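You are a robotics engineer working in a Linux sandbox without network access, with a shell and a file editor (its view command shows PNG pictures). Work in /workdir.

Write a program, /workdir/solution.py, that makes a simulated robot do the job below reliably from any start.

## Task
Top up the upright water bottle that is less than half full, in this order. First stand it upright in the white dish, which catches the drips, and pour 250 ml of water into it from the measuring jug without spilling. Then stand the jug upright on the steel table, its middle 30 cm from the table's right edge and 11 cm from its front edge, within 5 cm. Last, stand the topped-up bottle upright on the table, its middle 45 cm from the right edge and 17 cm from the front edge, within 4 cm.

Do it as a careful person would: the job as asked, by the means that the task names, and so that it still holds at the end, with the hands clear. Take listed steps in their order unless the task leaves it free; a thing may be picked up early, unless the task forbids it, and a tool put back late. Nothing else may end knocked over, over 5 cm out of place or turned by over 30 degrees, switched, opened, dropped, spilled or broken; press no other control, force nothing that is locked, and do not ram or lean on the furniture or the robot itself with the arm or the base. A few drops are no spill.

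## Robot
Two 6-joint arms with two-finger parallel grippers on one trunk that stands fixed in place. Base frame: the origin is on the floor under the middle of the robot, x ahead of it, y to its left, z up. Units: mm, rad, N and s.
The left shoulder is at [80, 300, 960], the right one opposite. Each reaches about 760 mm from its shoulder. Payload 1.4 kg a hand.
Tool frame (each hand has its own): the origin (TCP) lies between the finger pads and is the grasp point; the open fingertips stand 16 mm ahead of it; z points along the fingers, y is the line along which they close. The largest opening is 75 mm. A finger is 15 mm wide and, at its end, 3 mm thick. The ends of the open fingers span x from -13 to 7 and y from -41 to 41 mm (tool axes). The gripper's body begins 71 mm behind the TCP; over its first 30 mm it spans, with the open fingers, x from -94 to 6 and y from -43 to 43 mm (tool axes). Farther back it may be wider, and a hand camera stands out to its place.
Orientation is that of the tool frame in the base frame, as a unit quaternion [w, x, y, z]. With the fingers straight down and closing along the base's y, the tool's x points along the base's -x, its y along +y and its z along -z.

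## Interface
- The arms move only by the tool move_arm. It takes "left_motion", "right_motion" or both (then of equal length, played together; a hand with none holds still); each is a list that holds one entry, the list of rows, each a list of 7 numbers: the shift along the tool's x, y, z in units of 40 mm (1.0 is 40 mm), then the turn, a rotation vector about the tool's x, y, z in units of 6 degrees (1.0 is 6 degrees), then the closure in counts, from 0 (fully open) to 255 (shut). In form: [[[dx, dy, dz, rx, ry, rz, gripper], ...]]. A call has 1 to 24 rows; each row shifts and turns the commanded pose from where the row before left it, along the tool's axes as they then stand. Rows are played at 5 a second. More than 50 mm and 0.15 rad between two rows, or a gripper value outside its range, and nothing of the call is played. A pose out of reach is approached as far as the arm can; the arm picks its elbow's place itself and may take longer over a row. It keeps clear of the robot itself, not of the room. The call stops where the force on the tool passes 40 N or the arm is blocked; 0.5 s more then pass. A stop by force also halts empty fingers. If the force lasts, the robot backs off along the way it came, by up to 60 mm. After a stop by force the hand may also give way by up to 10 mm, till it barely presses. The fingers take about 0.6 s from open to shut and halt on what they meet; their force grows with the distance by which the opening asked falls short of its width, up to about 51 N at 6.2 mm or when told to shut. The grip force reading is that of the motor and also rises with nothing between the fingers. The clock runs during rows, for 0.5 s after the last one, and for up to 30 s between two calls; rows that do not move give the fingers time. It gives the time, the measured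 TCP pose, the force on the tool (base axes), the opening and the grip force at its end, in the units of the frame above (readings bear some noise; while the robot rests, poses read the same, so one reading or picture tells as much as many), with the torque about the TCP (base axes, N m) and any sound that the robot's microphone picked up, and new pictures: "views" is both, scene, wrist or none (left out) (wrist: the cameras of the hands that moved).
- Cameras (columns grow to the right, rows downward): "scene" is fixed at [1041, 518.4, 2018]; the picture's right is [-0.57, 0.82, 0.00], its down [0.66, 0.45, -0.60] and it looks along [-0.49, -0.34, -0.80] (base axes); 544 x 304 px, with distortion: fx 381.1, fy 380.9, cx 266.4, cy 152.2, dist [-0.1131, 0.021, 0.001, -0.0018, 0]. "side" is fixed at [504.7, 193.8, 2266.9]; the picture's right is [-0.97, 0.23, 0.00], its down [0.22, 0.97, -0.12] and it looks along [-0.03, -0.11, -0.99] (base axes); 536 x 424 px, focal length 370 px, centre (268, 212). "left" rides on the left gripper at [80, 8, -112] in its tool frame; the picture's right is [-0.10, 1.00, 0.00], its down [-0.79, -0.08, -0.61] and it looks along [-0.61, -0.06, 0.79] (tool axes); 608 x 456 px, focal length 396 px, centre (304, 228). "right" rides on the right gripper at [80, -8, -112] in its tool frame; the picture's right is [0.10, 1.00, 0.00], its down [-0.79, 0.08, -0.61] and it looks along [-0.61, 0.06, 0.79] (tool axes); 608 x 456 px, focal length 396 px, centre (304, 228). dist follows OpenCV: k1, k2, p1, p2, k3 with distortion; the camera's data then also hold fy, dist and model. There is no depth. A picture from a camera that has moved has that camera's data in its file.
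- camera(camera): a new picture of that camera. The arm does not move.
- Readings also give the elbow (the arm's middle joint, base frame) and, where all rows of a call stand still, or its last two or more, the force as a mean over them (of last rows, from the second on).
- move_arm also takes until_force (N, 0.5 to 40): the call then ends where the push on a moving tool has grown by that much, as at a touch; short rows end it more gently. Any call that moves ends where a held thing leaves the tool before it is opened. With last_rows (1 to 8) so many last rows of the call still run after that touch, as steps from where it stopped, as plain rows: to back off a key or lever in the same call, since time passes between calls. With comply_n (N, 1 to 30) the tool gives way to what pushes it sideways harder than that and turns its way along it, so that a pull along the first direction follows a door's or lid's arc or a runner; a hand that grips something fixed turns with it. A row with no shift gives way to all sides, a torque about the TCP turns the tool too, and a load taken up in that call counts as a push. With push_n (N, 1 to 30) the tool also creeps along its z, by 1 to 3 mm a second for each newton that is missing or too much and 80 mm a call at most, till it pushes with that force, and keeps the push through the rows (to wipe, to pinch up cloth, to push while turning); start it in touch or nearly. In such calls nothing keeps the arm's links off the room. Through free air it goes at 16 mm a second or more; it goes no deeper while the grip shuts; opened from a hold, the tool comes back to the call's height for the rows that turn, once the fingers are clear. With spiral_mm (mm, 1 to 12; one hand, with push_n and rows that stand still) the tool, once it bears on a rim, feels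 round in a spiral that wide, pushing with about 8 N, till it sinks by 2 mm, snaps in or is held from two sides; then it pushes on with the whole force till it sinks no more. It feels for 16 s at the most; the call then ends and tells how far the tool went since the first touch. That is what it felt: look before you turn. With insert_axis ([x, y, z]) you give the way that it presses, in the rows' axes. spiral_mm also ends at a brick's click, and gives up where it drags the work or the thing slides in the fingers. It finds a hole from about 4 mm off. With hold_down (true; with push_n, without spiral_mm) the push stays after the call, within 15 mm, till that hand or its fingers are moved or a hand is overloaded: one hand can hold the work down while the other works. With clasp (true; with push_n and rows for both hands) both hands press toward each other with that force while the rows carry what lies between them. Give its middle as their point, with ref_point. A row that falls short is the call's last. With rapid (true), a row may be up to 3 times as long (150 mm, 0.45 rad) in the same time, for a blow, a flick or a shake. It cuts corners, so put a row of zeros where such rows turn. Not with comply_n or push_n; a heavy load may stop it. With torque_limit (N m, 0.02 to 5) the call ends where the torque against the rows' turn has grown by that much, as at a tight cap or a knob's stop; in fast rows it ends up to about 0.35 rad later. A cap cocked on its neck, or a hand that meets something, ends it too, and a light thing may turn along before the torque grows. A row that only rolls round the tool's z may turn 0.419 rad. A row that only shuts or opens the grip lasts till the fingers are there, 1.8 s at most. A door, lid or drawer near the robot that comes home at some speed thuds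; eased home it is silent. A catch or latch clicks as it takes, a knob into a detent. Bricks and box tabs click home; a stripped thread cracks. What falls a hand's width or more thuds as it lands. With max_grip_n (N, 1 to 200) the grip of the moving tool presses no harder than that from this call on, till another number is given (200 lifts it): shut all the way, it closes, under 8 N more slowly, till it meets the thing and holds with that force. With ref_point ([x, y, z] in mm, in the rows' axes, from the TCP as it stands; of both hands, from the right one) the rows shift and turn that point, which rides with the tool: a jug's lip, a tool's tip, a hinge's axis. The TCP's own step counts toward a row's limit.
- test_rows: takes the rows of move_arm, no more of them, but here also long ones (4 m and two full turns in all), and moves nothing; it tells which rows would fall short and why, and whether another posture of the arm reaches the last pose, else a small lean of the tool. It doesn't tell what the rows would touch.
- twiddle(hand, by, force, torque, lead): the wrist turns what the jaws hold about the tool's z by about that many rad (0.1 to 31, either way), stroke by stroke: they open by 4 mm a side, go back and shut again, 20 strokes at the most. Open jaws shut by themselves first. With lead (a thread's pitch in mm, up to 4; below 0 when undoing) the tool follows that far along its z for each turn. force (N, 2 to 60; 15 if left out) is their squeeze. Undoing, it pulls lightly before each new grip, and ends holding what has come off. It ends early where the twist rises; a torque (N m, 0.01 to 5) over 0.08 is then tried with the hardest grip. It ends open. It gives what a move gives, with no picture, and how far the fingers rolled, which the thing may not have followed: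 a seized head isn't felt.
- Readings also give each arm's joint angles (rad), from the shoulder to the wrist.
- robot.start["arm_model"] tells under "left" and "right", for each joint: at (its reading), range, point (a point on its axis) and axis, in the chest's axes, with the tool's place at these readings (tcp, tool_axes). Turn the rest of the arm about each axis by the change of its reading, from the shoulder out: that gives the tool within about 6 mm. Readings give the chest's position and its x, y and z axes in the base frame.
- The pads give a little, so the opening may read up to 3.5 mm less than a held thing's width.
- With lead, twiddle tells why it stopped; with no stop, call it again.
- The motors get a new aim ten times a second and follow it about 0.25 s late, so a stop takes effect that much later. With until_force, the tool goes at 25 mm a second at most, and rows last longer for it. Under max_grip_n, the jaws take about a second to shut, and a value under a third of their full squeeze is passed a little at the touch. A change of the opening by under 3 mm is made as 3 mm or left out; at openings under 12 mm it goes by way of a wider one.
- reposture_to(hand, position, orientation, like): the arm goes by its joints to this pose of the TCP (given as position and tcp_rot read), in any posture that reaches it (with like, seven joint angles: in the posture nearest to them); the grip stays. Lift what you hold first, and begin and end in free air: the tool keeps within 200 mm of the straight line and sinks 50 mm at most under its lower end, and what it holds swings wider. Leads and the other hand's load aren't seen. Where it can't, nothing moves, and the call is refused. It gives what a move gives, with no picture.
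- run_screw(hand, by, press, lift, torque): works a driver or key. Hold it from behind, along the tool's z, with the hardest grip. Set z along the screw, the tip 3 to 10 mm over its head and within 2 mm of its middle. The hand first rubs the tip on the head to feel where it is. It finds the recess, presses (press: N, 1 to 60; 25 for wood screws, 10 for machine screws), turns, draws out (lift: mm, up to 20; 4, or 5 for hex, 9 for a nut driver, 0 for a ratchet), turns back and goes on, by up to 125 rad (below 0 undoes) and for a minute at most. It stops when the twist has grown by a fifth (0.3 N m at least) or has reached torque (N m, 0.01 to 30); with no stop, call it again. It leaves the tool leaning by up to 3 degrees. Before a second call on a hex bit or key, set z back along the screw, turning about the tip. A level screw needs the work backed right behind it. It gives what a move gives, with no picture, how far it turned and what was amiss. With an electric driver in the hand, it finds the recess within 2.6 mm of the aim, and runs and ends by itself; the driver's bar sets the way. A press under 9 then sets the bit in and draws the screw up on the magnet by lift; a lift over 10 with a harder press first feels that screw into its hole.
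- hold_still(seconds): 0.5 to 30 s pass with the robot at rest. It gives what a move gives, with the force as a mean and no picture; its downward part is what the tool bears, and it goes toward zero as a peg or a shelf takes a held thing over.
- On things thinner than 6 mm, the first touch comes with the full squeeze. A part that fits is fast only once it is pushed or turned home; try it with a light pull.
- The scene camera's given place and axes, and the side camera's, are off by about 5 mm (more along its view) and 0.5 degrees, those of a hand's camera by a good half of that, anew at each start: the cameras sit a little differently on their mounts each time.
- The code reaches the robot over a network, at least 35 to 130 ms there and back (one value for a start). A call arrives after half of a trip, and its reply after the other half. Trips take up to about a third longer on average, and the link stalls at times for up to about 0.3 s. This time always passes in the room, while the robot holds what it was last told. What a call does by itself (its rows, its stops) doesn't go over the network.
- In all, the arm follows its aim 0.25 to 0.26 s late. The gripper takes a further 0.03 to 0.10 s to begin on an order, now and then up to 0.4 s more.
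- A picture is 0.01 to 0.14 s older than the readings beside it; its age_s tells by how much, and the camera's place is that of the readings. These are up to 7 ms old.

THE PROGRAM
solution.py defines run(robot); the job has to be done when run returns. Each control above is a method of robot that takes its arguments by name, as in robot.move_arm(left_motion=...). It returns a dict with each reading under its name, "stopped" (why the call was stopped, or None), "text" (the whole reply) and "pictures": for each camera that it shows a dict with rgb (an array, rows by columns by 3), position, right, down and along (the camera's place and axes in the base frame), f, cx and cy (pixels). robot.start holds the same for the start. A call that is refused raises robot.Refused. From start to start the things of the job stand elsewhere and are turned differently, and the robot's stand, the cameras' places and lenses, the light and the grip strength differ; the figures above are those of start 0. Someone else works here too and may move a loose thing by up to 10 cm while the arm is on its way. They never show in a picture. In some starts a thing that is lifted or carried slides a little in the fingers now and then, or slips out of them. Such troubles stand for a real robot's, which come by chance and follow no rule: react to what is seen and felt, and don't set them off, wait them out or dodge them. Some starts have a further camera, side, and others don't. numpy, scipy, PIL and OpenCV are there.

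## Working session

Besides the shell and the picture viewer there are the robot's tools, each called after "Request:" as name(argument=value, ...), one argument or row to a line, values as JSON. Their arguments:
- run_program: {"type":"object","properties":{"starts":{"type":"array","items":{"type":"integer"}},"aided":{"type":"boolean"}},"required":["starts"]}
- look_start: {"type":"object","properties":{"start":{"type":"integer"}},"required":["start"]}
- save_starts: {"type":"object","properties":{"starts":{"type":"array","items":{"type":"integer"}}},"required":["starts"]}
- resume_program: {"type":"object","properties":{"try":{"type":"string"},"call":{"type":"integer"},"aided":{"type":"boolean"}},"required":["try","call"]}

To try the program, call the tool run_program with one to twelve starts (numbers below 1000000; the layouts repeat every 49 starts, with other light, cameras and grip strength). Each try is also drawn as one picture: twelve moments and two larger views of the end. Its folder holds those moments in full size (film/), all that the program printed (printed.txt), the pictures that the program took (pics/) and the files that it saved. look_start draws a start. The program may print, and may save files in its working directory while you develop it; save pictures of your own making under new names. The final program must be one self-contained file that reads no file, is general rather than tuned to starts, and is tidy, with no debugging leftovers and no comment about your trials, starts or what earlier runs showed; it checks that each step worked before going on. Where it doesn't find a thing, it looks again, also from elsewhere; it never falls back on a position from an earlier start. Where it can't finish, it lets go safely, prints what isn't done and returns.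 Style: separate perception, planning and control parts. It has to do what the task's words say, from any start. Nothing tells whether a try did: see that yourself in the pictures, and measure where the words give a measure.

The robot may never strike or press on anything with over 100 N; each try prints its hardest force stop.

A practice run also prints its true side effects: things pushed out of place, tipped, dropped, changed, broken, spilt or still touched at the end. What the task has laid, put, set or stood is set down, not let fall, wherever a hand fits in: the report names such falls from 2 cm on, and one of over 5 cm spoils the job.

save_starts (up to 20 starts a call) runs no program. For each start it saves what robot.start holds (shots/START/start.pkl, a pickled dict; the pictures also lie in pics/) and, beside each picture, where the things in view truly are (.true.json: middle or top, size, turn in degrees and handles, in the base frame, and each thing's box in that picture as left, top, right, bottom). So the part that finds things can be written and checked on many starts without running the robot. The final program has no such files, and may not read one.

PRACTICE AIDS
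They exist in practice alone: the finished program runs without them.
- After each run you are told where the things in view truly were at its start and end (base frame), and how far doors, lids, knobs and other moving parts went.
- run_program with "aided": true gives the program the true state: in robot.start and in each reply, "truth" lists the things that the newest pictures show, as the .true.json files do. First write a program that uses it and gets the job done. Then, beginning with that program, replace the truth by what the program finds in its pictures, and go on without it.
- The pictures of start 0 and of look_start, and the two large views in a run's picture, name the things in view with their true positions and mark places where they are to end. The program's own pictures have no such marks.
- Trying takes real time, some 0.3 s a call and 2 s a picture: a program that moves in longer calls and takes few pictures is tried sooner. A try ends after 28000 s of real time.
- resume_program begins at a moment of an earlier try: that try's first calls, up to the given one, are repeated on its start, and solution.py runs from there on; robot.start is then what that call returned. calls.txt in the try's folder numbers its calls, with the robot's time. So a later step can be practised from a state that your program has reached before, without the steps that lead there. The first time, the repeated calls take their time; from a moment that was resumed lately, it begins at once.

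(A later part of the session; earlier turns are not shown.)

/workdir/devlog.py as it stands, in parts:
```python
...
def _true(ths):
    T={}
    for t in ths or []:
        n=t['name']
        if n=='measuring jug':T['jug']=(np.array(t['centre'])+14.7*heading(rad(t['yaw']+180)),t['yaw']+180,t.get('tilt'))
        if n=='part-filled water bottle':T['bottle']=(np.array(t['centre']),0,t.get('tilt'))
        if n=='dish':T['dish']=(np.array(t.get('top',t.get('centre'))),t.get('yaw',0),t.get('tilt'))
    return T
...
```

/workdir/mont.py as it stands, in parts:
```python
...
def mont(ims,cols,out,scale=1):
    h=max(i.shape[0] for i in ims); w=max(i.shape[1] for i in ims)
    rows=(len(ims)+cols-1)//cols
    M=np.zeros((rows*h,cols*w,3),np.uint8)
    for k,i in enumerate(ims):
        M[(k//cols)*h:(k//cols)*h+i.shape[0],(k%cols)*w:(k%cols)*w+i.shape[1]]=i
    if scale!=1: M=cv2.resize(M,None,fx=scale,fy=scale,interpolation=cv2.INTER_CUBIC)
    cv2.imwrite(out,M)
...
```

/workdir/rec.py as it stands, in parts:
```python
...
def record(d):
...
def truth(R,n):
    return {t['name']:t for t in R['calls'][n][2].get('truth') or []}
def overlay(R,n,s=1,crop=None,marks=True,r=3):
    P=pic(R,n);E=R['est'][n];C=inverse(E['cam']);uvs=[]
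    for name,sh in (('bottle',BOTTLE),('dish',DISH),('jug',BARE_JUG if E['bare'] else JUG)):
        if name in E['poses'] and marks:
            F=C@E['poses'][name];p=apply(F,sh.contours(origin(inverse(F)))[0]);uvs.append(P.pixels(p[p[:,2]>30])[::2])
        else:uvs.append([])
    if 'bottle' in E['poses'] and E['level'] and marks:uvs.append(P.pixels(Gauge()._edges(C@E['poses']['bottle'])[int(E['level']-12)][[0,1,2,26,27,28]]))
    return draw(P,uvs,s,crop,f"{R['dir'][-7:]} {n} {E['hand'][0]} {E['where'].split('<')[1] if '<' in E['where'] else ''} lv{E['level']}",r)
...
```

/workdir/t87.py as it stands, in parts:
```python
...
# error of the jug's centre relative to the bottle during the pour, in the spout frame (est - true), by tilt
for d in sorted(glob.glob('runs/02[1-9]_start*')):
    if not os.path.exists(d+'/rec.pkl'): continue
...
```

```bash
cd /workdir && export OMP_NUM_THREADS=1 OPENBLAS_NUM_THREADS=1; grep -n -B32 -A40 "RAISED" runs/026_start323/log.txt | cut -c1-230; sed -i "s/02\[1-9\]_start/026_start/" t87.py; python3 t87.py
```

```text
71- 37   77.1   347s      fit table 0.57 sh0.31 su0.6
72- 37   77.1   347s   pic l look<_sight<take<take_jug dish[529.  56. 890.] err[-16.  -4.   0.] bottle[533.  54. 894.] err[-14.  -3.   0.] jug[ 585. -143.  890.] err[-16.  -3.   0.] dyaw1 lv73
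73- 38   77.1   354s      fit jug 0.18 sh0.47 su1.0
74- 38   77.1   354s   pic r glance<_sight<take<take_jug dish[529.  56. 890.] err[-16.  -4.   0.] bottle[533.  54. 894.] err[-14.  -3.   0.] jug[ 585. -143.  890.] err[-17.  -3.  -0.] dyaw1 lv73
75- 39   77.1   366s   r 6 move<take<take_jug<g miss[-3.  1. -1.] dq[ 0.4 -0.4  0.4  0.5  0.6 -0.1] w41.8 g0.1 F[-2.  1.  0.] W0.0 lead1 
76- 40   80.1   369s      fit jug 0.54 sh0.72 su1.7
77- 40   80.1   369s      fit table 0.63 sh0.16 su1.1
78- 40   80.1   369s   pic l look<_sight<take<take_jug dish[529.  56. 890.] err[-16.  -4.   0.] bottle[533.  54. 894.] err[-14.  -3.   0.] jug[ 585. -144.  890.] err[-18.  -3.   0.] dyaw-2 lv73
79- 41   80.1   376s      fit jug 0.19 sh0.33 su1.6
80- 41   80.1   376s   pic r glance<_sight<take<take_jug dish[529.  56. 890.] err[-16.  -4.   0.] bottle[533.  54. 894.] err[-14.  -3.   0.] jug[ 585. -144.  890.] err[-18.  -3.  -0.] dyaw-2 lv73
81- 42   80.1   383s   r 2 move<take<take_jug<g miss[-1. -0. -2.] dq[ 0.2  0.   0.2  0.1  0.5 -0.1] w42.2 g0.1 F[-2.  1.  1.] W0.0 lead3 
82- 43   82.1   398s   r 5 take<take_jug<g<attempt miss[0. 0. 1.] dq[ 0.1  0.   0.  -0.4  0.2 -0.1] w9.9 g58.2 F[-5. -1.  0.] W0.0 lead3 
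83- 44   84.1   406s   r rep lift<take_jug<g<attempt miss[ 1. -0.  2.] dq[-0.   0.1  0.  -0.8  0.1 -0.1] w9.9 g57.7 F[-4. -1. -1.] W7.3 lead86 
84- 45   85.0   412s   r rep lift<take_jug<g<attempt miss[ 1. -0.  2.] dq[-0.   0.   0.  -0.8  0.  -0.1] w9.9 g57.3 F[-3. -1. -4.] W7.3 lead86 
85- 46   85.8   419s   r rep lift<take_jug<g<attempt miss[ 1. -0.  3.] dq[-0.1  0.   0.  -0.9 -0.1 -0. ] w9.9 g57.8 F[-2.  0. -2.] W7.3 lead86 
86- 47   86.7   427s   r rep lift<take_jug<g<attempt miss[ 2. -0.  3.] dq[-0.1  0.  -0.  -1.  -0.2 -0.1] w9.9 g57.9 F[-2. -0. -4.] W7.3 lead86 
87- 48   87.5   434s   r rep lift<take_jug<g<attempt miss[2. 0. 5.] dq[-0.2 -0.1 -0.  -1.1 -0.5 -0. ] w9.9 g58.3 F[-6. -1. -6.] W7.3 lead86 
88- 49   88.4   440s   r rep move<lead<lift<take_jug miss[  2.   1. -34.] dq[-0.   3.6  3.6 -6.8 -0.5 -0.4] w9.9 g58.2 F[-1. -1. -8.] W7.3 lead88 
89- 50   89.2   447s   r rep move<lead<lift<take_jug miss[  4.   1. -12.] dq[-0.2  1.8  0.5 -2.1 -0.7 -0.4] w9.9 g58.4 F[  0.  -0. -12.] W7.3 lead88 
90- 51   90.1   456s   r rep settle<lift<take_jug<g miss[ 1.  0. -4.] dq[-0.   0.5  0.3 -0.8 -0.1  0.2] w9.9 g57.8 F[  1.   0. -11.] W7.3 lead96 
91- 52   91.0   459s      fit jug 0.50 sh0.87 su1.6
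92- 52   91.0   459s      fit table 0.69 sh0.16 su0.8
93- 52   91.0   459s   pic l look<check<lift<take_jug dish[529.  56. 890.] err[-16.  -4.   0.] bottle[533.  54. 894.] err[-14.  -3.   0.] jug*[ 592. -144.  924.] err[-17.  -4.  -1.] dyaw-2 tilt1/1 lv73
94- 52   91.0   459s POUR
95- 53   91.0   480s   l rep travel<go<watch<_watch miss[-30. -63.  28.] dq[ 8.3 -3.6  1.2  1.4  3.7 27.6] w74.5 g0.2 F[ 2. -0.  2.] W0.0 lead0 
96- 54   93.7   487s   l rep travel<go<watch<_watch miss[-15. -33.  13.] dq[ 4.3 -1.9  0.8  0.8  2.3 13.6] w74.5 g0.1 F[-3. -2. -1.] W0.0 lead0 
97- 55   94.6   495s   l rep travel<go<watch<_watch miss[-1. -0.  3.] dq[ 0.1 -0.5 -0.2  0.1  0.5  0.2] w74.5 g0.1 F[4. 0. 4.] W0.0 lead0 
98- 56   95.5   498s      fit bottle 0.31 sh0.85 su1.6
99- 56   95.5   498s      fit jug 0.58 sh0.39 su1.6
100- 56   95.5   498s   pic l look<check<_check_bottle<_approach dish[529.  56. 890.] err[-16.  -4.   0.] bottle[531.  54. 894.] err[-16.  -3.   0.] jug*[ 591. -144.  924.] err[-17.  -4.  -1.] dyaw-2 tilt1/1 lv72
101- 57   95.5   521s   r rep move<lead<carry<_approach miss[ -41.  -96. -181.] dq[ -2.7  -9.6  50.2 -35.8  28.6  35.9] w9.9 g57.9 F[ -5.  -2. -12.] W7.3 lead100 
102- 58   97.9   530s   r rep move<lead<carry<_approach miss[ -33.  -89. -159.] dq[ -2.8  -9.9  47.2 -35.1  25.5  33. ] w24.3 g9.7 F[  1.   1. -11.] W7.3 lead100 
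103: 58   98.8   530s RAISED Setback('the load has slid in the right hand') _done<_reposture<follow<move<lead<carry<_approach<run<pour<g
104- 58   98.8   530s FREE_HANDS
105- 59   98.8   556s   r rep free<attempt<<genexpr><free_hands miss[-1. -1.  7.] dq[-0.1 -0.7 -0.1  0.2  0.2  0.7] w9.9 g58.5 F[ -8.  -2. -10.] W7.3 lead101 
106- 60   99.6   597s   r rep move<lead<free<attempt miss[0. 0. 3.] dq[ 0.  -0.1 -0.1 -0.2  0.   0.4] w9.9 g57.7 F[ -1.  -0. -10.] W7.3 lead102 
107- 61  100.5   638s   r rep move<lead<carry<free miss[15.  7. 40.] dq[-0.8 -0.6 -4.5 -0.5 -4.4 -3.4] w9.9 g57.8 F[ 9.  4. -5.] W7.3 lead97 
108- 62  101.3   676s   r rep move<lead<carry<free miss[10.  3. 27.] dq[-0.6 -0.4 -2.9 -0.3 -2.4 -1.5] w9.9 g58.2 F[ 4.  2. -5.] W7.3 lead97 
109- 63  102.2   723s   r rep move<lead<carry<free miss[ 3.  0. 13.] dq[-0.2 -0.4 -1.  -0.4 -0.2  0.1] w9.9 g57.9 F[ 5.  1. -5.] W7.3 lead97 
110- 64  103.0   770s   r rep settle<carry<free<attempt miss[ 2. -1.  9.] dq[-0.3 -0.4 -0.7 -0.2 -0.3  0.5] w9.9 g58.4 F[-1. -0. -5.] W7.3 lead87 
111- 65  103.9   819s   r rep settle<carry<free<attempt miss[-1.  0.  3.] dq[ 0.  -0.4  0.2 -0.1 -0.1  0.2] w9.9 g57.4 F[ 2. -0. -6.] W7.3 lead81 
112- 66  104.7   831s   r rep move<lead<put<free miss[-1. -0. 23.] dq[-0.  -2.3 -1.8  3.   0.1  0.2] w9.9 g58.1 F[ 0. -0. -3.] W7.3 lead80 
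113- 67  105.5   842s   r rep move<lead<put<free miss[ 2.  0. 20.] dq[-0.  -1.5 -0.5 -1.1  0.1  0.2] w9.9 g58.4 F[ 0.  1. -1.] W7.3 lead80 
114- 68  106.4   849s   r rep move<lead<put<free miss[ 3.  2. 28.] dq[ 0.1 -1.8 -0.7 -2.1  0.2  0.3] w9.9 g58.0 F[ 0. -1. -0.] W7.3 lead80 
115- 69  107.2   869s   r 6 put<free<attempt<<genexpr> miss[ 2. -1. 20.] dq[-0.1 -1.3 -0.4 -1.7  0.7  0.4] w9.5 g58.3 F[-2. -0.  4.] W0.0 lead0 
116- 70  109.1   928s   r 2 let_go<put<free<attempt miss[ 1. -1.  7.] dq[-0.1 -0.4 -0.3 -0.5  0.3  0.1] w42.6 g0.1 F[-0.  0.  2.] W0.0 lead0 
117- 71  110.3  1034s   r 6 move<let_go<put<free miss[ 4.  1. -1.] dq[-0.2  0.9 -0.6 -0.5 -0.3 -0.1] w42.6 g0.0 F[4. 1. 0.] W0.0 lead0 
118- 71  112.1  1034s FIND_THINGS
119- 72  112.1  1204s   r 17 travel<go<view<seek miss[ 0. -2.  2.] dq[-0.2 -0.5  0.6 -0.7  0.2  0.3] w74.9 g0.0 F[-6. -3. -5.] W0.0 lead0 
120- 73  117.1  1217s      fit dish 0.49 sh0.34 su1.1
121- 73  117.1  1217s      fit jug 0.47 sh0.90 su2.7
122- 73  117.1  1217s      fit table 0.65 sh0.11 su0.7
123- 73  117.1  1217s   pic r look<seek<find_things<g dish[532.  55. 890.] err[-13.  -5.   0.] bottle[534.  53. 894.] err[-13.  -4.   0.] jug[ 584. -136.  890.] err[-12.  -5.   0.] dyaw-0 lv72
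124- 73  117.1  1217s TAKE_JUG
125- 74  117.1  1244s   l 8 travel<go<watch<take miss[ 4.  1. -7.] dq[-0.3  1.1 -0.2  0.3 -0.3 -0.5] w74.5 g0.1 F[ 8. -1.  4.] W0.0 lead0 
126- 75  120.9  1271s   r 14 travel<go<take<take_jug miss[ 2. -2. -5.] dq[ 0.   0.8 -0.5  0.4  0.6 -0.1] w42.2 g0.0 F[ 5. -0.  0.] W0.0 lead0 
127- 76  124.8  1280s      fit jug 0.59 sh1.00 su0.7
128- 76  124.8  1280s      fit table 0.56 sh0.17 su0.4
129- 76  124.8  1280s   pic l look<_sight<take<take_jug dish[532.  55. 890.] err[-13.  -5.   0.] bottle[534.  53. 894.] err[-13.  -4.   0.] jug[ 584. -136.  890.] err[-12.  -5.   0.] dyaw0 lv72
130- 77  124.8  1289s   pic r glance<_sight<take<take_jug dish[532.  55. 890.] err[-13.  -5.   0.] bottle[534.  53. 894.] err[-13.  -4.   0.] jug[ 584. -136.  890.] err[-12.  -5.   0.] dyaw0 lv72
131- 78  124.8  1306s   r 6 move<take<take_jug<g miss[-4. -2.  7.] dq[-0.4 -1.5  0.9 -0.1 -0.8 -0.3] w42.2 g0.1 F[-7. -1. -1.] W0.0 lead5 
132- 79  127.6  1313s      fit jug 0.58 sh0.94 su3.3
133- 79  127.6  1313s      fit table 0.71 sh0.14 su0.5
134- 79  127.6  1313s   pic l look<_sight<take<take_jug dish[532.  54. 890.] err[-13.  -6.   0.] bottle[534.  51. 894.] err[-13.  -6.   0.] jug[ 585. -137.  890.] err[-14.  -7.   0.] dyaw-3 lv72
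135- 80  127.6  1328s   pic r glance<_sight<take<take_jug dish[532.  54. 890.] err[-13.  -6.   0.] bottle[534.  51. 894.] err[-13.  -6.   0.] jug[ 585. -137.  890.] err[-14.  -7.   0.] dyaw-3 lv72
136- 81  127.6  1341s   r 3 move<take<take_jug<g miss[-1. -0.  1.] dq[ 0.1 -0.4  0.4 -0.1  0.5  0.2] w42.2 g0.0 F[-7. -0. -1.] W0.0 lead3 
137- 82  129.9  1356s   r 5 take<take_jug<g<attempt miss[-1.  1.  3.] dq[ 0.1 -0.4  0.1 -0.1  0.1  0.1] w9.9 g58.2 F[-6. -1.  0.] W0.0 lead3 
138- 83  131.7  1369s   r rep lift<take_jug<g<attempt miss[-1.  1.  3.] dq[ 0.1 -0.4  0.1 -0.1  0.1  0.1] w9.9 g57.9 F[-2. -0. -2.] W7.3 lead77 
139- 84  132.5  1378s   r rep lift<take_jug<g<attempt miss[-1.  1.  4.] dq[ 0.1 -0.4  0.1 -0.1 -0.1  0.2] w9.9 g57.4 F[-5. -0. -4.] W7.3 lead77 
140- 85  133.4  1384s   r rep lift<take_jug<g<attempt miss[-1.  1.  5.] dq[ 0.1 -0.5  0.1 -0.2 -0.1  0.2] w9.9 g57.7 F[-6. -2. -6.] W7.3 lead77 
141- 86  134.2  1393s   r rep lift<take_jug<g<attempt miss[0. 1. 6.] dq[ 0.1 -0.5 -0.  -0.2  0.3  0.5] w9.9 g58.1 F[-7. -1. -7.] W7.3 lead77 
142- 87  135.0  1403s   r rep move<lead<lift<take_jug miss[  1.   0. -34.] dq[ 0.1  2.9  3.5 -5.6  0.5  0.3] w9.9 g58.0 F[  4.   1. -10.] W7.3 lead78 
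143- 88  135.9  1410s   r rep move<lead<lift<take_jug miss[  3.  -0. -15.] dq[ 0.1  1.7  0.3 -0.9  0.5  0.3] w9.9 g58.7 F[  0.  -1. -14.] W7.3 lead78 
026_start230 views [-1. 51.] d 284 h 63 pre [ 0.5 -0.4 -0.9] [ 0.6  0.1 -0.9 -0.3 -0.7] [-0.1 -0.2 -0.5 -0.5 -0.6] [-0.6 -1.3  0.4 -0.5 -0.6]
026_start255 views [ 2. 52.] d 276 h 69 pre [-0.1 -0.9  0.1] [ 0.8  0.6  0.1 -0.1 -0.7] [ 0.9  0.1  1.  -0.1 -1.5] [ 0.2  0.2  0.9 -0.1 -1.8]
026_start301 views [11. 45.] d 325 h 70 pre [-0.1 -0.3 -0.5] [ 1.1 -0.1  0.3 -0.   0.1] [ 1.3 -0.2  0.4 -0.2  0.4] [ 1.3 -0.8  1.1 -0.  -0.2]
026_start309 views [ 4. 43.] d 333 h 70 pre [1.2 1.2 0. ] [ 1.2  0.9 -1.2  0.1 -0.4] [ 1.2  1.  -0.2 -0.2 -0.3] [ 1.2  0.6  0.5  0.1 -0.3]
026_start312 views [10. 57.] d 312 h 83 pre [ 1.5  0.8 -0.2] [ 1.3  0.4  0.1 -0.4 -0.5] [ 1.7  0.4  0.9 -0.3 -0.2] [ 2.   0.7  0.7 -0.5  0.3]
026_start316 views [-1. 48.] d 333 h 67 pre [ 0.2  3.8 -0.7] [ 0.3  2.6  0.5 -0.3 -0.7] [ 1.1  2.4  0.1 -0.1 -0.6] [ 1.   2.6  0.  -0.4 -0.7]
026_start323 views [15. 45.] d 344 h 74 pre [-2.1  1.  -1.3] [-1.6 -0.5 -2.  -0.1 -0.7] [-1.9 -0.6 -2.7 -0.2 -0.4] [-2.  -0.9 -1.9 -0.2 -1. ]
026_start325 views [ 2. 41.] d 301 h 56 pre [ 0.1  0.9 -0.4] [ 0.2  0.1 -0.3 -0.1 -0.5] [ 0.4 -0.   0.5 -0.1 -0. ] [ 0.3  0.2  0.8  0.1 -0.4]
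```

View /workdir/runs/026_start323/film.png

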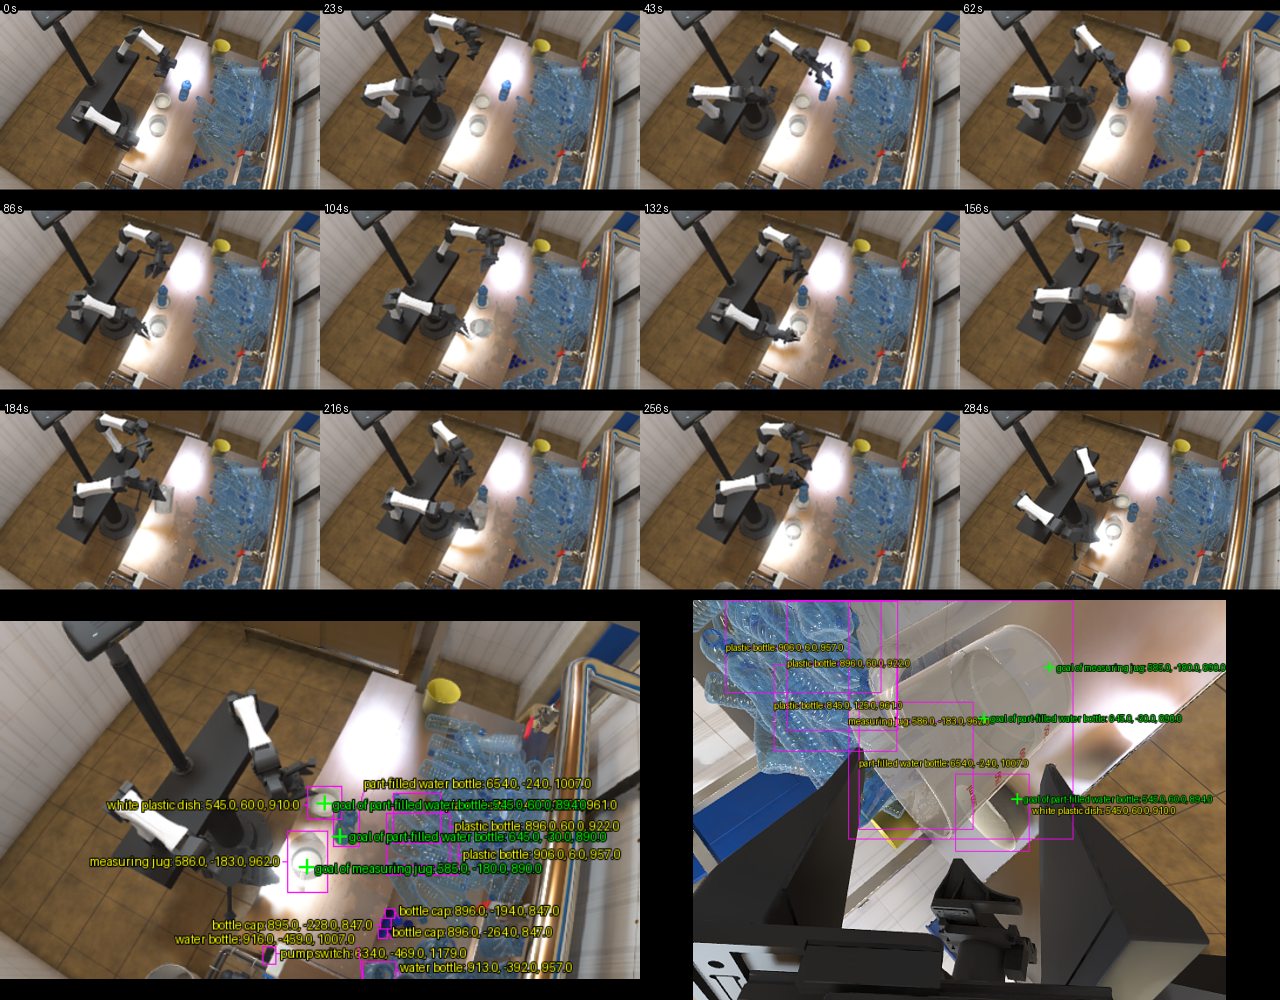

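```bash
cd /workdir && ls runs/026_start323/film runs/026_start323 | head -50; export OMP_NUM_THREADS=1 OPENBLAS_NUM_THREADS=1; python3 - <<'EOF'
from rec import *
R=record('runs/026_start323')
for n in range(56,62):
    c=R['calls'][n];print(n,c[0],c[2].get('text','')[:900].replace('\n',' | '),'\n')
for n in (56,73):print(truth(R,n).get('measuring jug'))
fs=sorted(glob.glob('runs/026_start323/film/*.png'));print([(f,cv2.imread(f).shape) for f in fs][:14])
EOF
```

```text
runs/026_start323:
calls.txt
film
film.png
log.txt
pics
printed.txt
rec.pkl
solution.py

runs/026_start323/film:
00_0s.png
01_23s.png
02_43s.png
03_62s.png
04_86s.png
05_104s.png
06_132s.png
07_156s.png
08_184s.png
09_216s.png
10_256s.png
11_284s.png
56 camera taken 

57 reposture_to clock: 97.9 | left_position: [492.7, 146.1, 1165.2] | left_tcp_rot: [0.109, -0.164, 0.826, -0.528] | left_force: [0.2, -1.0, 1.6] | left_ft_torque: [0.05, 0.01, 0.08] | left_gripper_width: 74.5 | left_finger_force: 0.0 | left_joint angles: [-0.005, 0.443, 0.0, 0.988, 1.018, 0.576, 0.773] | left_elbow: [192.9, 300.8, 1199.0] | right_position: [579.5, -224.9, 1054.0] | right_tcp_rot: [0.653, 0.15, 0.741, -0.048] | right_force: [-5.0, -2.2, -11.8] | right_ft_torque: [-0.53, 0.01, 0.04] | right_gripper_width: 9.9 | right_finger_force: 57.9 | right_joint angles: [0.3, 0.199, 0.0, 1.957, -0.415, 2.138, 0.216] | right_elbow: [129.1, -279.1, 1219.1] | chest position: [-0.0, 0.0, 959.9] | chest axes: [[1.0, 0.0, -0.0001], [0.0, 1.0, 0.0], [0.0001, 0.0, 1.0]] 

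58 reposture_to clock: 98.8 | left_position: [492.7, 146.1, 1165.2] | left_tcp_rot: [0.109, -0.164, 0.826, -0.528] | left_force: [-0.3, 0.9, 0.5] | left_ft_torque: [0.04, 0.02, 0.03] | left_gripper_width: 74.5 | left_finger_force: 0.1 | left_joint angles: [-0.005, 0.443, 0.0, 0.988, 1.018, 0.576, 0.773] | left_elbow: [192.9, 300.8, 1199.0] | right_position: [587.2, -216.6, 1076.9] | right_tcp_rot: [0.667, 0.119, 0.735, -0.038] | right_force: [0.9, 0.9, -10.6] | right_ft_torque: [-0.47, -0.2, -0.06] | right_gripper_width: 24.3 | right_finger_force: 9.7 | right_joint angles: [0.298, 0.195, 0.0, 1.904, -0.403, 2.084, 0.166] | right_elbow: [128.1, -278.9, 1218.9] | chest position: [-0.0, 0.0, 959.9] | chest axes: [[1.0, 0.0, -0.0001], [0.0, 1.0, 0.0001], [0.0001, -0.0001, 1.0]] 

59 reposture_to clock: 99.6 | left_position: [492.7, 146.1, 1165.1] | left_tcp_rot: [0.109, -0.164, 0.826, -0.528] | left_force: [0.0, -0.8, 0.9] | left_ft_torque: [0.03, 0.03, 0.07] | left_gripper_width: 74.5 | left_finger_force: 0.1 | left_joint angles: [-0.005, 0.443, 0.0, 0.988, 1.018, 0.576, 0.773] | left_elbow: [192.9, 300.8, 1199.0] | right_position: [585.8, -218.0, 1083.2] | right_tcp_rot: [0.671, 0.127, 0.73, -0.034] | right_force: [-8.1, -2.4, -10.5] | right_ft_torque: [-0.67, 0.19, -0.03] | right_gripper_width: 9.9 | right_finger_force: 58.5 | right_joint angles: [0.297, 0.182, 0.0, 1.902, -0.4, 2.087, 0.178] | right_elbow: [124.9, -280.0, 1220.1] | chest position: [-0.0, 0.0, 959.9] | chest axes: [[1.0, 0.0, -0.0001], [0.0, 1.0, 0.0], [0.0001, 0.0, 1.0]] 

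60 reposture_to clock: 100.5 | left_position: [492.7, 146.1, 1165.1] | left_tcp_rot: [0.109, -0.164, 0.826, -0.528] | left_force: [0.3, 0.6, 0.8] | left_ft_torque: [0.04, 0.03, 0.04] | left_gripper_width: 74.5 | left_finger_force: 0.0 | left_joint angles: [-0.005, 0.443, 0.0, 0.988, 1.018, 0.576, 0.773] | left_elbow: [192.9, 300.8, 1199.0] | right_position: [585.9, -217.7, 1085.4] | right_tcp_rot: [0.673, 0.13, 0.728, -0.031] | right_force: [-1.0, -0.2, -9.7] | right_ft_torque: [-0.64, 0.13, 0.0] | right_gripper_width: 9.9 | right_finger_force: 57.7 | right_joint angles: [0.297, 0.18, 0.0, 1.901, -0.403, 2.087, 0.185] | right_elbow: [123.9, -280.0, 1219.8] | chest position: [-0.0, 0.0, 959.9] | chest axes: [[1.0, 0.0, -0.0001], [0.0, 1.0, 0.0], [0.0001, 0.0, 1.0]] 

61 reposture_to clock: 101.3 | left_position: [492.7, 146.1, 1165.1] | left_tcp_rot: [0.109, -0.164, 0.826, -0.528] | left_force: [0.5, -0.1, 1.6] | left_ft_torque: [0.02, -0.01, 0.05] | left_gripper_width: 74.5 | left_finger_force: 0.1 | left_joint angles: [-0.005, 0.443, 0.0, 0.988, 1.018, 0.576, 0.773] | left_elbow: [192.9, 300.8, 1199.0] | right_position: [582.8, -221.7, 1077.9] | right_tcp_rot: [0.669, 0.148, 0.727, -0.035] | right_force: [8.6, 3.7, -4.9] | right_ft_torque: [-0.69, 0.27, 0.04] | right_gripper_width: 9.9 | right_finger_force: 57.8 | right_joint angles: [0.298, 0.18, 0.0, 1.923, -0.412, 2.121, 0.211] | right_elbow: [123.9, -280.0, 1219.8] | chest position: [-0.0, 0.0, 959.9] | chest axes: [[1.0, 0.0, -0.0001], [0.0, 1.0, 0.0], [0.0001, 0.0, 1.0]] 

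{'name': 'measuring jug', 'centre': [604.0, -155.0, 997.0], 'size': [173.0, 120.0, 145.0], 'yaw': -104.0, 'tilt': 1, 'foot_top_z': [923.0, 1071.0], 'handles': [[585.0, -233.0, 1003.0]]}
{'name': 'measuring jug', 'centre': [601.0, -144.0, 962.0], 'size': [173.0, 120.0, 145.0], 'yaw': -71.0, 'tilt': 0, 'foot_top_z': [890.0, 1035.0], 'handles': [[628.0, -219.0, 970.0]]}
[('runs/026_start323/film/00_0s.png', (400, 640, 3)), ('runs/026_start323/film/01_23s.png', (400, 640, 3)), ('runs/026_start323/film/02_43s.png', (400, 640, 3)), ('runs/026_start323/film/03_62s.png', (400, 640, 3)), ('runs/026_start323/film/04_86s.png', (400, 640, 3)), ('runs/026_start323/film/05_104s.png', (400, 640, 3)), ('runs/026_start323/film/06_132s.png', (400, 640, 3)), ('runs/026_start323/film/07_156s.png', (400, 640, 3)), ('runs/026_start323/film/08_184s.png', (400, 640, 3)), ('runs/026_start323/film/09_216s.png', (400, 640, 3)), ('runs/026_start323/film/10_256s.png', (400, 640, 3)), ('runs/026_start323/film/11_284s.png', (400, 640, 3))]
```

```bash
cd /workdir && export OMP_NUM_THREADS=1 OPENBLAS_NUM_THREADS=1; python3 - <<'EOF'
from rec import *
R=record('runs/026_start323')
fs=sorted(glob.glob('runs/026_start323/film/*.png'))
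ims=[cv2.resize(cv2.imread(f)[150:370,200:440],(608,456),interpolation=cv2.INTER_CUBIC) for f in fs[4:7]]
ims+=[overlay(R,n,marks=False) for n in (56,73,76)]
mont(ims,3,'v/a.png',1)
EOF
grep -n "RAISED" runs/02[1-6]_*/log.txt | cut -c1-220
```

```text
runs/021_start53/log.txt:45: 24   54.8   229s RAISED Setback('the left arm stopped: stopped in row 4 (left hand): the held thing left the tool; the commanded pose is now the measured one') _done<_play<follow<move<lead<li
runs/021_start53/log.txt:393:209  231.0  3106s RAISED Setback('the right arm stopped: stopped (right hand): the held thing left the tool; the commanded pose is now the measured one') _done<_reposture<follow<move<lead<lif
runs/021_start56/log.txt:84: 47   80.6   355s RAISED Setback('the left arm stopped: stopped in row 5 (left hand): the held thing left the tool; the commanded pose is now the measured one') _done<_play<follow<move<lead<li
runs/021_start56/log.txt:111: 63  108.2   483s RAISED Setback('the left arm stopped: stopped in row 5 (left hand): the held thing left the tool; the commanded pose is now the measured one') _done<_play<follow<move<lead<l
runs/022_start113/log.txt:47: 23   48.8   195s RAISED Setback('the left arm stopped: stopped in row 4 (left hand): the held thing left the tool; the commanded pose is now the measured one') _done<_play<follow<move<lead<l
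runs/022_start113/log.txt:416:225  237.9  3555s RAISED Setback('the right arm stopped: stopped (right hand): the held thing left the tool; the commanded pose is now the measured one') _done<_reposture<follow<move<lead<li
runs/022_start116/log.txt:407:221  222.2  3471s RAISED Setback('the right arm stopped: stopped (right hand): the held thing left the tool; the commanded pose is now the measured one') _done<_reposture<follow<move<lead<li
runs/022_start118/log.txt:46: 23   49.5   216s RAISED Setback('the left arm stopped: stopped in row 5 (left hand): the held thing left the tool; the commanded pose is now the measured one') _done<_play<follow<move<lead<l
runs/023_start179/log.txt:101: 62  110.7   572s RAISED Setback('the jug is not where it was') _make_sure<take<turn_jug<g
runs/023_start179/log.txt:123: 74  131.7   743s RAISED Setback('the jug is not where it was') _make_sure<take<turn_jug<g
runs/024_start214/log.txt:159:108  155.6  1133s RAISED Setback("the jug's lip is not to be seen") _approach<run<pour<g
runs/024_start214/log.txt:495:290  320.0  5287s RAISED Setback('the right arm stopped: stopped (right hand): the held thing left the tool; the commanded pose is now the measured one') _done<_reposture<follow<move<lead<li
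runs/024_start224/log.txt:68: 36   65.5   174s RAISED Setback('the bottle has been moved') _sight<take<take_bottle<stand_bottle_in_dish<g
runs/025_start217/log.txt:87: 49   94.6   417s RAISED Setback('the load has slid in the right hand') _done<_reposture<follow<move<lead<lift<take_jug<g
runs/025_start217/log.txt:149: 92  151.4   870s RAISED Setback('the load has slid in the right hand') _done<_reposture<follow<move<lead<lift<take_jug<g
runs/026_start323/log.txt:103: 58   98.8   530s RAISED Setback('the load has slid in the right hand') _done<_reposture<follow<move<lead<carry<_approach<run<pour<g
```

View /workdir/v/a.png

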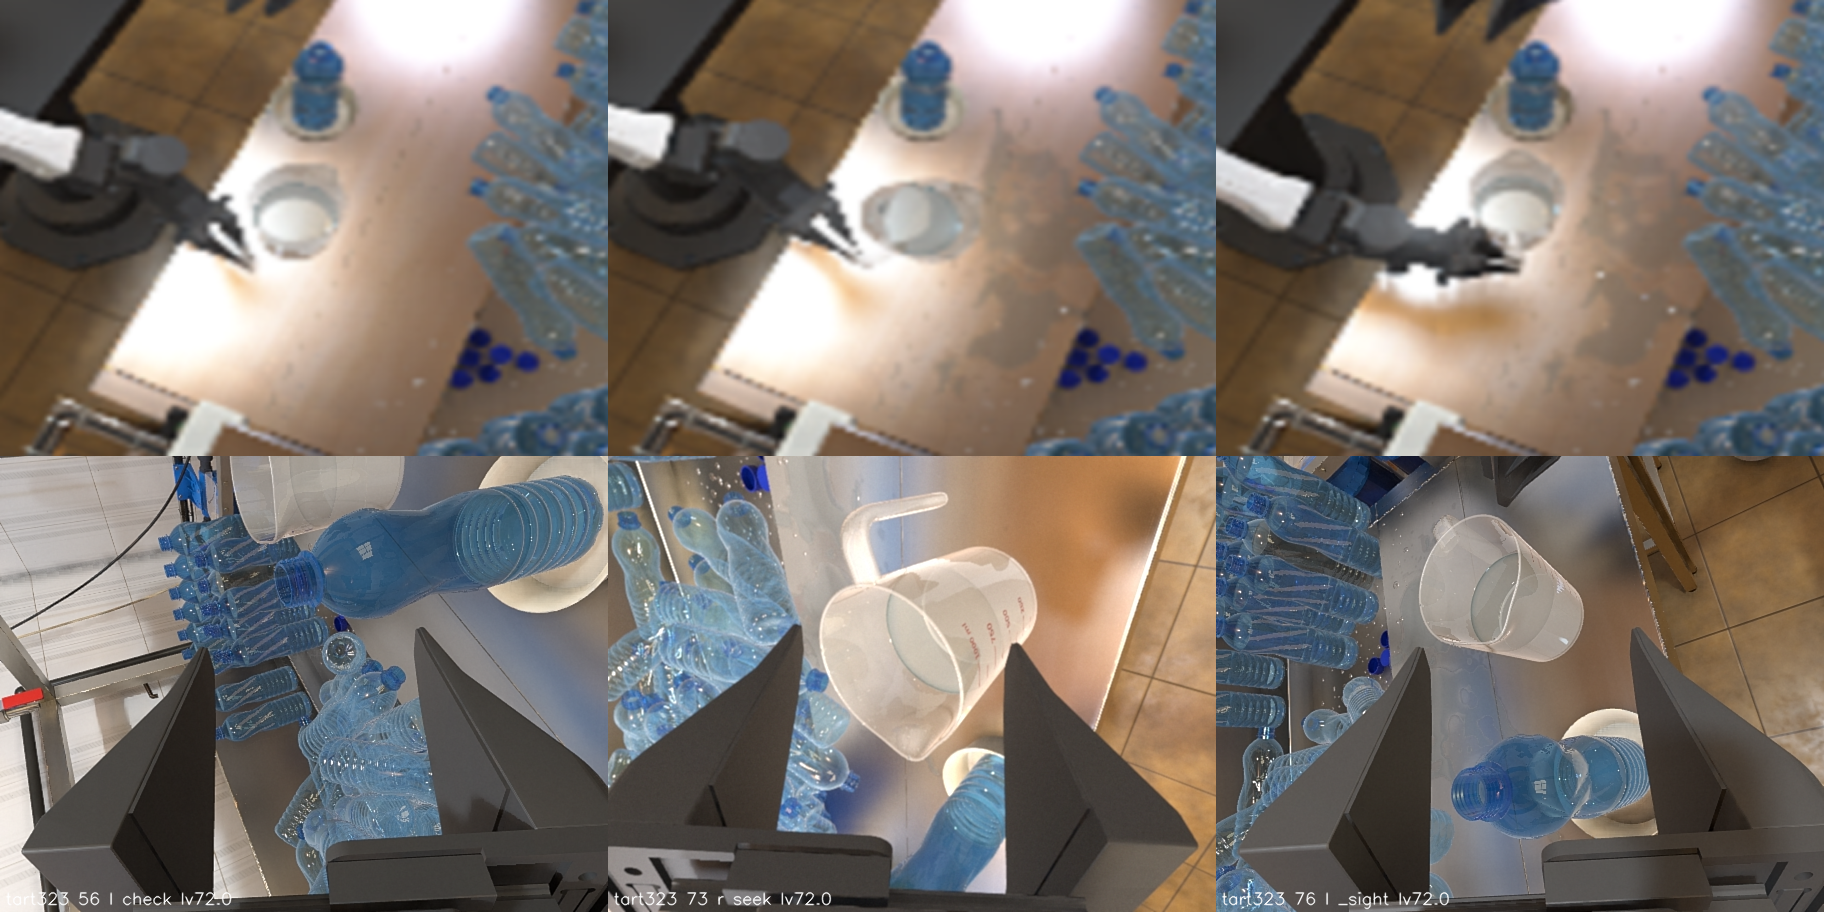

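```bash
cd /workdir && for a in "021_start53 40 47" "021_start53 388 396" "025_start217 84 96" "025_start217 146 158" "022_start113 412 419"; do set -- $a; echo "== $1"; sed -n "$2,$3p" runs/$1/log.txt | cut -c1-190; done; echo; grep -n " w2[0-9]\.[0-9] g" runs/024_start214/log.txt | grep " r " | head -5 | cut -c1-200; sed -n 118,135p runs/024_start214/log.txt | cut -c1-220
```

```text
== 021_start53
 20   46.1   170s   pic l glance<_make_sure<take<take_bottle dish[534. -58. 890.] err[ 7.  2. -0.] bottle[591.  87. 890.] err[8. 1. 0.] jug[ 695. -299.  890.] err[ 7.  3. -0.] dyaw1 lv72
 21   46.1   173s   l 1 move<take<take_bottle<stand_bottle_in_dish miss[-2. -0.  2.] dq[ 0.1 -0.3  0.   0.3  0.1  0.3] w75.0 g0.0 F[-7.  3. -2.] W0.0 lead3 
 22   47.8   188s   l 5 take<take_bottle<stand_bottle_in_dish<g miss[ 0. -0.  2.] dq[-0.1 -0.1 -0.1 -0.1 -0.4  0.2] w23.8 g24.0 F[-1.  1. -0.] W0.0 lead3 
 23   52.0   194s   l 3 lift<take_bottle<stand_bottle_in_dish<g miss[-0. -0.  4.] dq[-0.1 -0.2 -0.1 -0.3 -0.4  0.1] w23.8 g24.5 F[-0. -1. -1.] W2.3 lead29 
 24   53.2   229s   l 5 move<lead<lift<take_bottle miss[ 2. -1. 22.] dq[-0.  -2.1  3.1 -6.8 -0.1  0.1] w0.0 g0.0 F[-2. -0. -0.] W2.3 lead28 stopped in row 4 (left hand): the held thing left 
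 24   54.8   229s RAISED Setback('the left arm stopped: stopped in row 4 (left hand): the held thing left the tool; the commanded pose is now the measured one') _done<_play<follow<move<lead<
 24   54.8   229s FREE_HANDS
 25   54.8   238s   l rep free<attempt<<genexpr><free_hands miss[-0. -0. -0.] dq[0.1 0.  0.  0.  0.1 0. ] w0.0 g0.0 F[0. 0. 1.] W2.3 lead0 
== 021_start53
205  226.6  3053s   r rep lift<take_bottle<stand_bottle_on_table<g miss[1. 2. 4.] dq[ 0.2  0.2 -0.7  0.1  0.2  0.3] w24.5 g24.8 F[-6. -4. -4.] W4.8 lead55 
206  227.4  3060s   r rep lift<take_bottle<stand_bottle_on_table<g miss[1. 2. 4.] dq[ 0.2  0.2 -0.7  0.   0.2  0.3] w24.5 g25.0 F[-6. -2. -4.] W4.8 lead55 
207  228.2  3066s   r rep lift<take_bottle<stand_bottle_on_table<g miss[1. 2. 5.] dq[ 0.2  0.1 -0.7 -0.1  0.2  0.4] w24.5 g25.3 F[-3. -2. -6.] W4.8 lead55 
208  229.0  3072s   r rep move<lead<lift<take_bottle miss[  3.   2. -58.] dq[  0.2  -1.   14.  -12.5   0.4   0.2] w24.5 g24.9 F[-3. -2. -8.] W4.8 lead55 
209  229.8  3106s   r rep move<lead<lift<take_bottle miss[ 5.  5. -8.] dq[  0.2  -1.6   8.  -11.1  -0.1   0.2] w12.4 g0.1 F[-4. -2. -2.] W4.8 lead55 stopped (right hand): the held thing left
209  231.0  3106s RAISED Setback('the right arm stopped: stopped (right hand): the held thing left the tool; the commanded pose is now the measured one') _done<_reposture<follow<move<lead<li
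209  231.0  3106s FREE_HANDS
210  231.0  3118s   r rep free<attempt<<genexpr><free_hands miss[0. 0. 0.] dq[ 0.   0.   0.  -0.1  0.  -0.1] w0.0 g45.7 F[-1. -1. -1.] W4.8 lead0 
211  232.0  3125s   r 1 free<attempt<<genexpr><free_hands miss[0. 0. 0.] dq[ 0.   0.   0.  -0.1  0.  -0.1] w0.0 g45.5 F[-1. -1.  1.] W0.0 lead0 
== 025_start217
 47   92.0   401s   r rep lift<take_jug<g<attempt miss[1. 3. 2.] dq[ 0.2  0.2 -0.6  0.4 -0.7 -0.3] w9.8 g57.9 F[-8.  3. -4.] W7.3 lead46 
 48   92.9   409s   r rep lift<take_jug<g<attempt miss[2. 2. 2.] dq[ 0.1  0.4 -0.7 -0.1 -0.8  0.2] w9.8 g58.3 F[-3.  1. -3.] W7.3 lead46 
 49   93.7   417s   r rep move<lead<lift<take_jug miss[  4.   6. -21.] dq[ 0.4  2.9  1.4 -4.4 -1.3  2.2] w14.5 g0.7 F[ 1. -0. -7.] W7.3 lead46 
 49   94.6   417s RAISED Setback('the load has slid in the right hand') _done<_reposture<follow<move<lead<lift<take_jug<g
 49   94.6   417s FREE_HANDS
 50   94.6   425s   r rep free<attempt<<genexpr><free_hands miss[ 1.  1. -1.] dq[ 0.3  0.   0.   0.1  0.5 -0.1] w9.8 g57.2 F[ -4.   3. -11.] W7.3 lead44 
 51   95.5   433s   r rep move<lead<free<attempt miss[  4.   1. -10.] dq[ 0.3  1.5 -0.2 -0.5  0.2  0.1] w9.8 g58.0 F[-2.  1. -9.] W7.3 lead45 
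 52   96.4   439s   r rep move<lead<carry<free miss[ 7.  4. -9.] dq[ 0.7  2.1 -1.2 -0.3 -0.1  0.1] w9.8 g57.9 F[ 5. -2. -8.] W7.3 lead46 
 53   97.2   446s   r rep settle<carry<free<attempt miss[2. 2. 1.] dq[ 0.3  0.3 -0.4 -0.1  0.1  0. ] w9.8 g58.3 F[ 4. -1. -6.] W7.3 lead51 
 54   98.1   454s   r rep move<lead<put<free miss[-0.  3. 19.] dq[ 0.3 -1.8 -2.   3.4  0.   0. ] w9.8 g58.7 F[ 2. -1. -5.] W7.3 lead50 
 55   99.0   460s   r rep move<lead<put<free miss[-1.  3. 13.] dq[ 0.3 -1.4 -0.4  0.8  0.   0. ] w9.8 g58.3 F[-3.  2. -5.] W7.3 lead50 
 56   99.9   466s   r rep move<lead<put<free miss[ 0.  2. 11.] dq[ 0.3 -1.2 -0.5  0.9  0.   0. ] w9.8 g58.2 F[ 0.  1. -5.] W7.3 lead50 
 57  100.7   479s   r 4 put<free<attempt<<genexpr> miss[0. 2. 4.] dq[ 0.3 -0.5  0.2 -0.1  0.1 -0.3] w9.8 g57.8 F[-6.  1. -1.] W0.0 lead0 
== 025_start217
 90  148.8   856s   r rep lift<take_jug<g<attempt miss[2. 4. 2.] dq[ 0.5  0.1 -0.2 -0.3 -0.3  0.1] w9.8 g58.2 F[-5.  2. -4.] W7.3 lead76 
 91  149.7   864s   r rep lift<take_jug<g<attempt miss[2. 3. 4.] dq[ 0.2 -0.1 -0.3 -0.3 -0.3  0.3] w9.8 g57.5 F[ 1.  0. -7.] W7.3 lead76 
 92  150.5   870s   r rep move<lead<lift<take_jug miss[ 8.  7. -9.] dq[ 0.5  2.8  2.  -7.5 -1.   2.9] w17.0 g1.4 F[-1. -0. -8.] W7.3 lead78 
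 92  151.4   870s RAISED Setback('the load has slid in the right hand') _done<_reposture<follow<move<lead<lift<take_jug<g
 92  151.4   870s FREE_HANDS
 93  151.4   889s   r rep free<attempt<<genexpr><free_hands miss[ 0.  2. -1.] dq[ 0.2  0.  -0.1  0.4  0.1 -0.2] w9.8 g58.2 F[-6.  1. -8.] W7.3 lead79 
 94  152.2   902s   r rep move<lead<free<attempt miss[ 2.  2. -4.] dq[ 0.3  0.8  0.1 -0.7  0.   0. ] w9.8 g57.7 F[-1.  0. -9.] W7.3 lead79 
 95  153.1   914s   r rep move<lead<carry<free miss[  5.   6. -11.] dq[ 0.6  1.7  0.1 -1.  -0.5  0.6] w9.8 g57.6 F[ -3.   0. -12.] W7.3 lead78 
 96  154.0   919s   r rep settle<carry<free<attempt miss[ 1.  1. -1.] dq[ 0.1  0.2 -0.  -0.2 -0.3  0. ] w9.8 g57.5 F[ 4. -2. -9.] W7.3 lead85 
 97  154.9   925s   r rep move<lead<put<free miss[ 2.  1. 28.] dq[ 0.1 -2.4 -3.   3.8 -0.2  0.1] w9.8 g57.9 F[ 2. -0. -4.] W7.3 lead84 
 98  155.7   932s   r rep move<lead<put<free miss[ 1.  1. 14.] dq[ 0.1 -1.2 -1.1  1.1 -0.2  0.1] w9.8 g58.4 F[-3.  1. -4.] W7.3 lead84 
 99  156.6   938s   r rep move<lead<put<free miss[ 2.  1. 14.] dq[ 0.1 -1.1 -1.2  1.  -0.2  0.1] w9.8 g58.2 F[ 1.  1. -3.] W7.3 lead84 
100  157.4   952s   r 6 put<free<attempt<<genexpr> miss[-1. -2.  5.] dq[-0.3 -0.7 -0.3  0.7 -0.1 -0.7] w9.8 g57.7 F[-5.  2. -0.] W0.0 lead0 
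== 022_start113
222  234.3  3532s   r rep lift<take_bottle<stand_bottle_on_table<g miss[0. 0. 0.] dq[-0.   0.1 -0.2  0.2 -0.2  0.1] w24.1 g22.1 F[-3. -3. -2.] W4.7 lead58 
223  235.1  3536s   r rep lift<take_bottle<stand_bottle_on_table<g miss[1. 0. 2.] dq[-0.   0.1 -0.3  0.  -0.   0.1] w24.1 g22.1 F[-0. -0. -1.] W4.7 lead58 
224  235.9  3542s   r rep lift<take_bottle<stand_bottle_on_table<g miss[ 1. -1.  2.] dq[-0.1  0.  -0.3  0.  -0.2  0.3] w24.1 g22.5 F[-3. -2. -5.] W4.7 lead58 
225  236.7  3555s   r rep move<lead<lift<take_bottle miss[  2.   2. -10.] dq[ -0.1  -0.8   9.5 -14.9  -0.5   0.2] w12.2 g0.1 F[-1. -1. -2.] W4.7 lead58 stopped (right hand): the held thing l
225  237.9  3555s RAISED Setback('the right arm stopped: stopped (right hand): the held thing left the tool; the commanded pose is now the measured one') _done<_reposture<follow<move<lead<li
225  237.9  3555s FREE_HANDS
226  237.9  3562s   r rep free<attempt<<genexpr><free_hands miss[-1.  1. -1.] dq[0.1 0.  0.1 0.  0.1 0. ] w0.0 g43.6 F[-0.  0.  0.] W4.7 lead0 
227  238.7  3572s   r 1 free<attempt<<genexpr><free_hands miss[-1.  1. -1.] dq[0.1 0.  0.1 0.  0.1 0. ] w0.0 g44.0 F[-1. -0. -1.] W0.0 lead0 

125: 80  126.8   565s   r rep move<lead<carry<_approach miss[ -16.  -75. -133.] dq[ -6.   -6.9  39.4 -33.2  11.   25.3] w21.4 g4.6 F[-0.  1. -9.] W7.3 lead95 
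490:286  311.7  5175s   r 5 take<take_bottle<stand_bottle_on_table<g miss[ 1. -0.  2.] dq[-0.  -0.  -0.2 -0.1  0.1  0.2] w25.2 g22.2 F[-4. -2. -1.] W0.0 lead4 
491:287  316.2  5181s   r rep lift<take_bottle<stand_bottle_on_table<g miss[1. 0. 3.] dq[-0.  -0.  -0.2 -0.2  0.1  0.2] w25.2 g22.0 F[-6. -5. -3.] W4.9 lead57 
492:288  317.0  5198s   r rep lift<take_bottle<stand_bottle_on_table<g miss[ 1. -1.  3.] dq[-0.1 -0.  -0.2 -0.2  0.1  0.4] w25.2 g22.5 F[-7. -4. -6.] W4.9 lead57 
493:289  317.8  5232s   r rep lift<take_bottle<stand_bottle_on_table<g miss[ 2. -1.  5.] dq[-0.1 -0.  -0.5 -0.1  0.1  0.4] w25.2 g22.5 F[-4. -2. -5.] W4.9 lead57 
 75  122.0   522s   l rep travel<go<watch<_watch miss[ 39. -70.  -2.] dq[ 12.6  16.6 -21.8  13.6  15.7   2.6] w74.8 g0.0 F[ 4. -2.  4.] W0.0 lead0 
 76  123.1   532s   l rep travel<go<watch<_watch miss[ 1. -1.  1.] dq[ 0.1  0.4 -0.7  0.4  0.1  0.2] w74.8 g0.0 F[ 4. -2.  4.] W0.0 lead0 
 77  124.1   535s      fit bottle 0.42 sh0.82 su0.7
 77  124.1   535s      fit jug 0.48 sh0.70 su1.1
 77  124.1   535s   pic l look<check<_check_bottle<_approach dish[558.  -2. 890.] err[ 6.  0. -0.] bottle[555.  -0. 894.] err[ 6. -0.  0.] jug*[ 610. -204.  925.] err[ 5.  1. -1.] dyaw-2 tilt1/1 lv71
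 78  124.1   548s   r rep move<lead<carry<_approach miss[ -28.  -97. -174.] dq[ -7.6  -6.5  46.5 -38.3  14.5  31.4] w9.9 g54.6 F[  0.   0. -12.] W7.3 lead95 
 79  125.9   558s   r rep move<lead<carry<_approach miss[ -22.  -88. -157.] dq[ -6.9  -6.6  43.3 -35.9  12.9  27.8] w9.9 g54.3 F[ -3.  -1. -12.] W7.3 lead95 
 80  126.8   565s   r rep move<lead<carry<_approach miss[ -16.  -75. -133.] dq[ -6.   -6.9  39.4 -33.2  11.   25.3] w21.4 g4.6 F[-0.  1. -9.] W7.3 lead95 
 81  127.7   600s   r rep move<lead<carry<_approach miss[ -17.  -68. -127.] dq[ -5.2  -6.9  36.3 -28.4  10.1  21.6] w8.8 g54.2 F[ -1.   0. -13.] W7.3 lead95 
 82  128.5   651s   r rep move<lead<carry<_approach miss[ -12.  -63. -102.] dq[ -4.9  -6.9  32.2 -25.9   8.7  18.7] w8.8 g54.3 F[ -2.   0. -13.] W7.3 lead95 
 83  129.4   697s   r rep move<lead<carry<_approach miss[-10. -52. -82.] dq[ -4.   -6.7  28.  -22.4   7.4  15.7] w8.8 g54.2 F[-4. -1. -9.] W7.3 lead95 
 84  130.3   737s   r rep move<lead<carry<_approach miss[ -9. -44. -58.] dq[ -3.4  -6.7  23.  -17.9   5.7  12.7] w8.8 g54.3 F[ 2.  0. -5.] W7.3 lead95 
 85  131.2   774s   r rep move<lead<carry<_approach miss[ -7. -34. -40.] dq[ -2.6  -5.7  18.  -14.2   4.4   9.7] w8.8 g53.7 F[ -8.  -2. -12.] W7.3 lead95 
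 86  132.1   811s   r rep move<lead<carry<_approach miss[ -4. -22. -24.] dq[ -1.7  -4.3  12.7 -10.4   2.9   6.6] w8.8 g54.5 F[-10.  -3. -14.] W7.3 lead95 
 87  132.9   852s   r rep move<lead<carry<_approach miss[ -1. -13.  -8.] dq[-1.  -2.4  6.5 -5.8  1.8  3.9] w8.8 g54.0 F[ -8.  -2. -12.] W7.3 lead95 
 88  133.8   891s   r rep move<lead<carry<_approach miss[-0. -2.  9.] dq[-0.2 -0.3 -0.3 -0.8  0.2  0.8] w8.8 g54.0 F[-10.  -4. -16.] W7.3 lead95 
 89  134.7   930s   r rep settle<carry<_approach<run miss[-0. -1.  6.] dq[-0.  -0.2 -0.3 -0.4  0.2  0.4] w8.8 g54.0 F[-3. -1. -6.] W7.3 lead89 
 90  135.6   940s   r rep settle<carry<_approach<run miss[-0.  0.  5.] dq[-0.  -0.2 -0.3 -0.3 -0.3 -0. ] w8.8 g53.8 F[-2. -0. -6.] W7.3 lead85 
```

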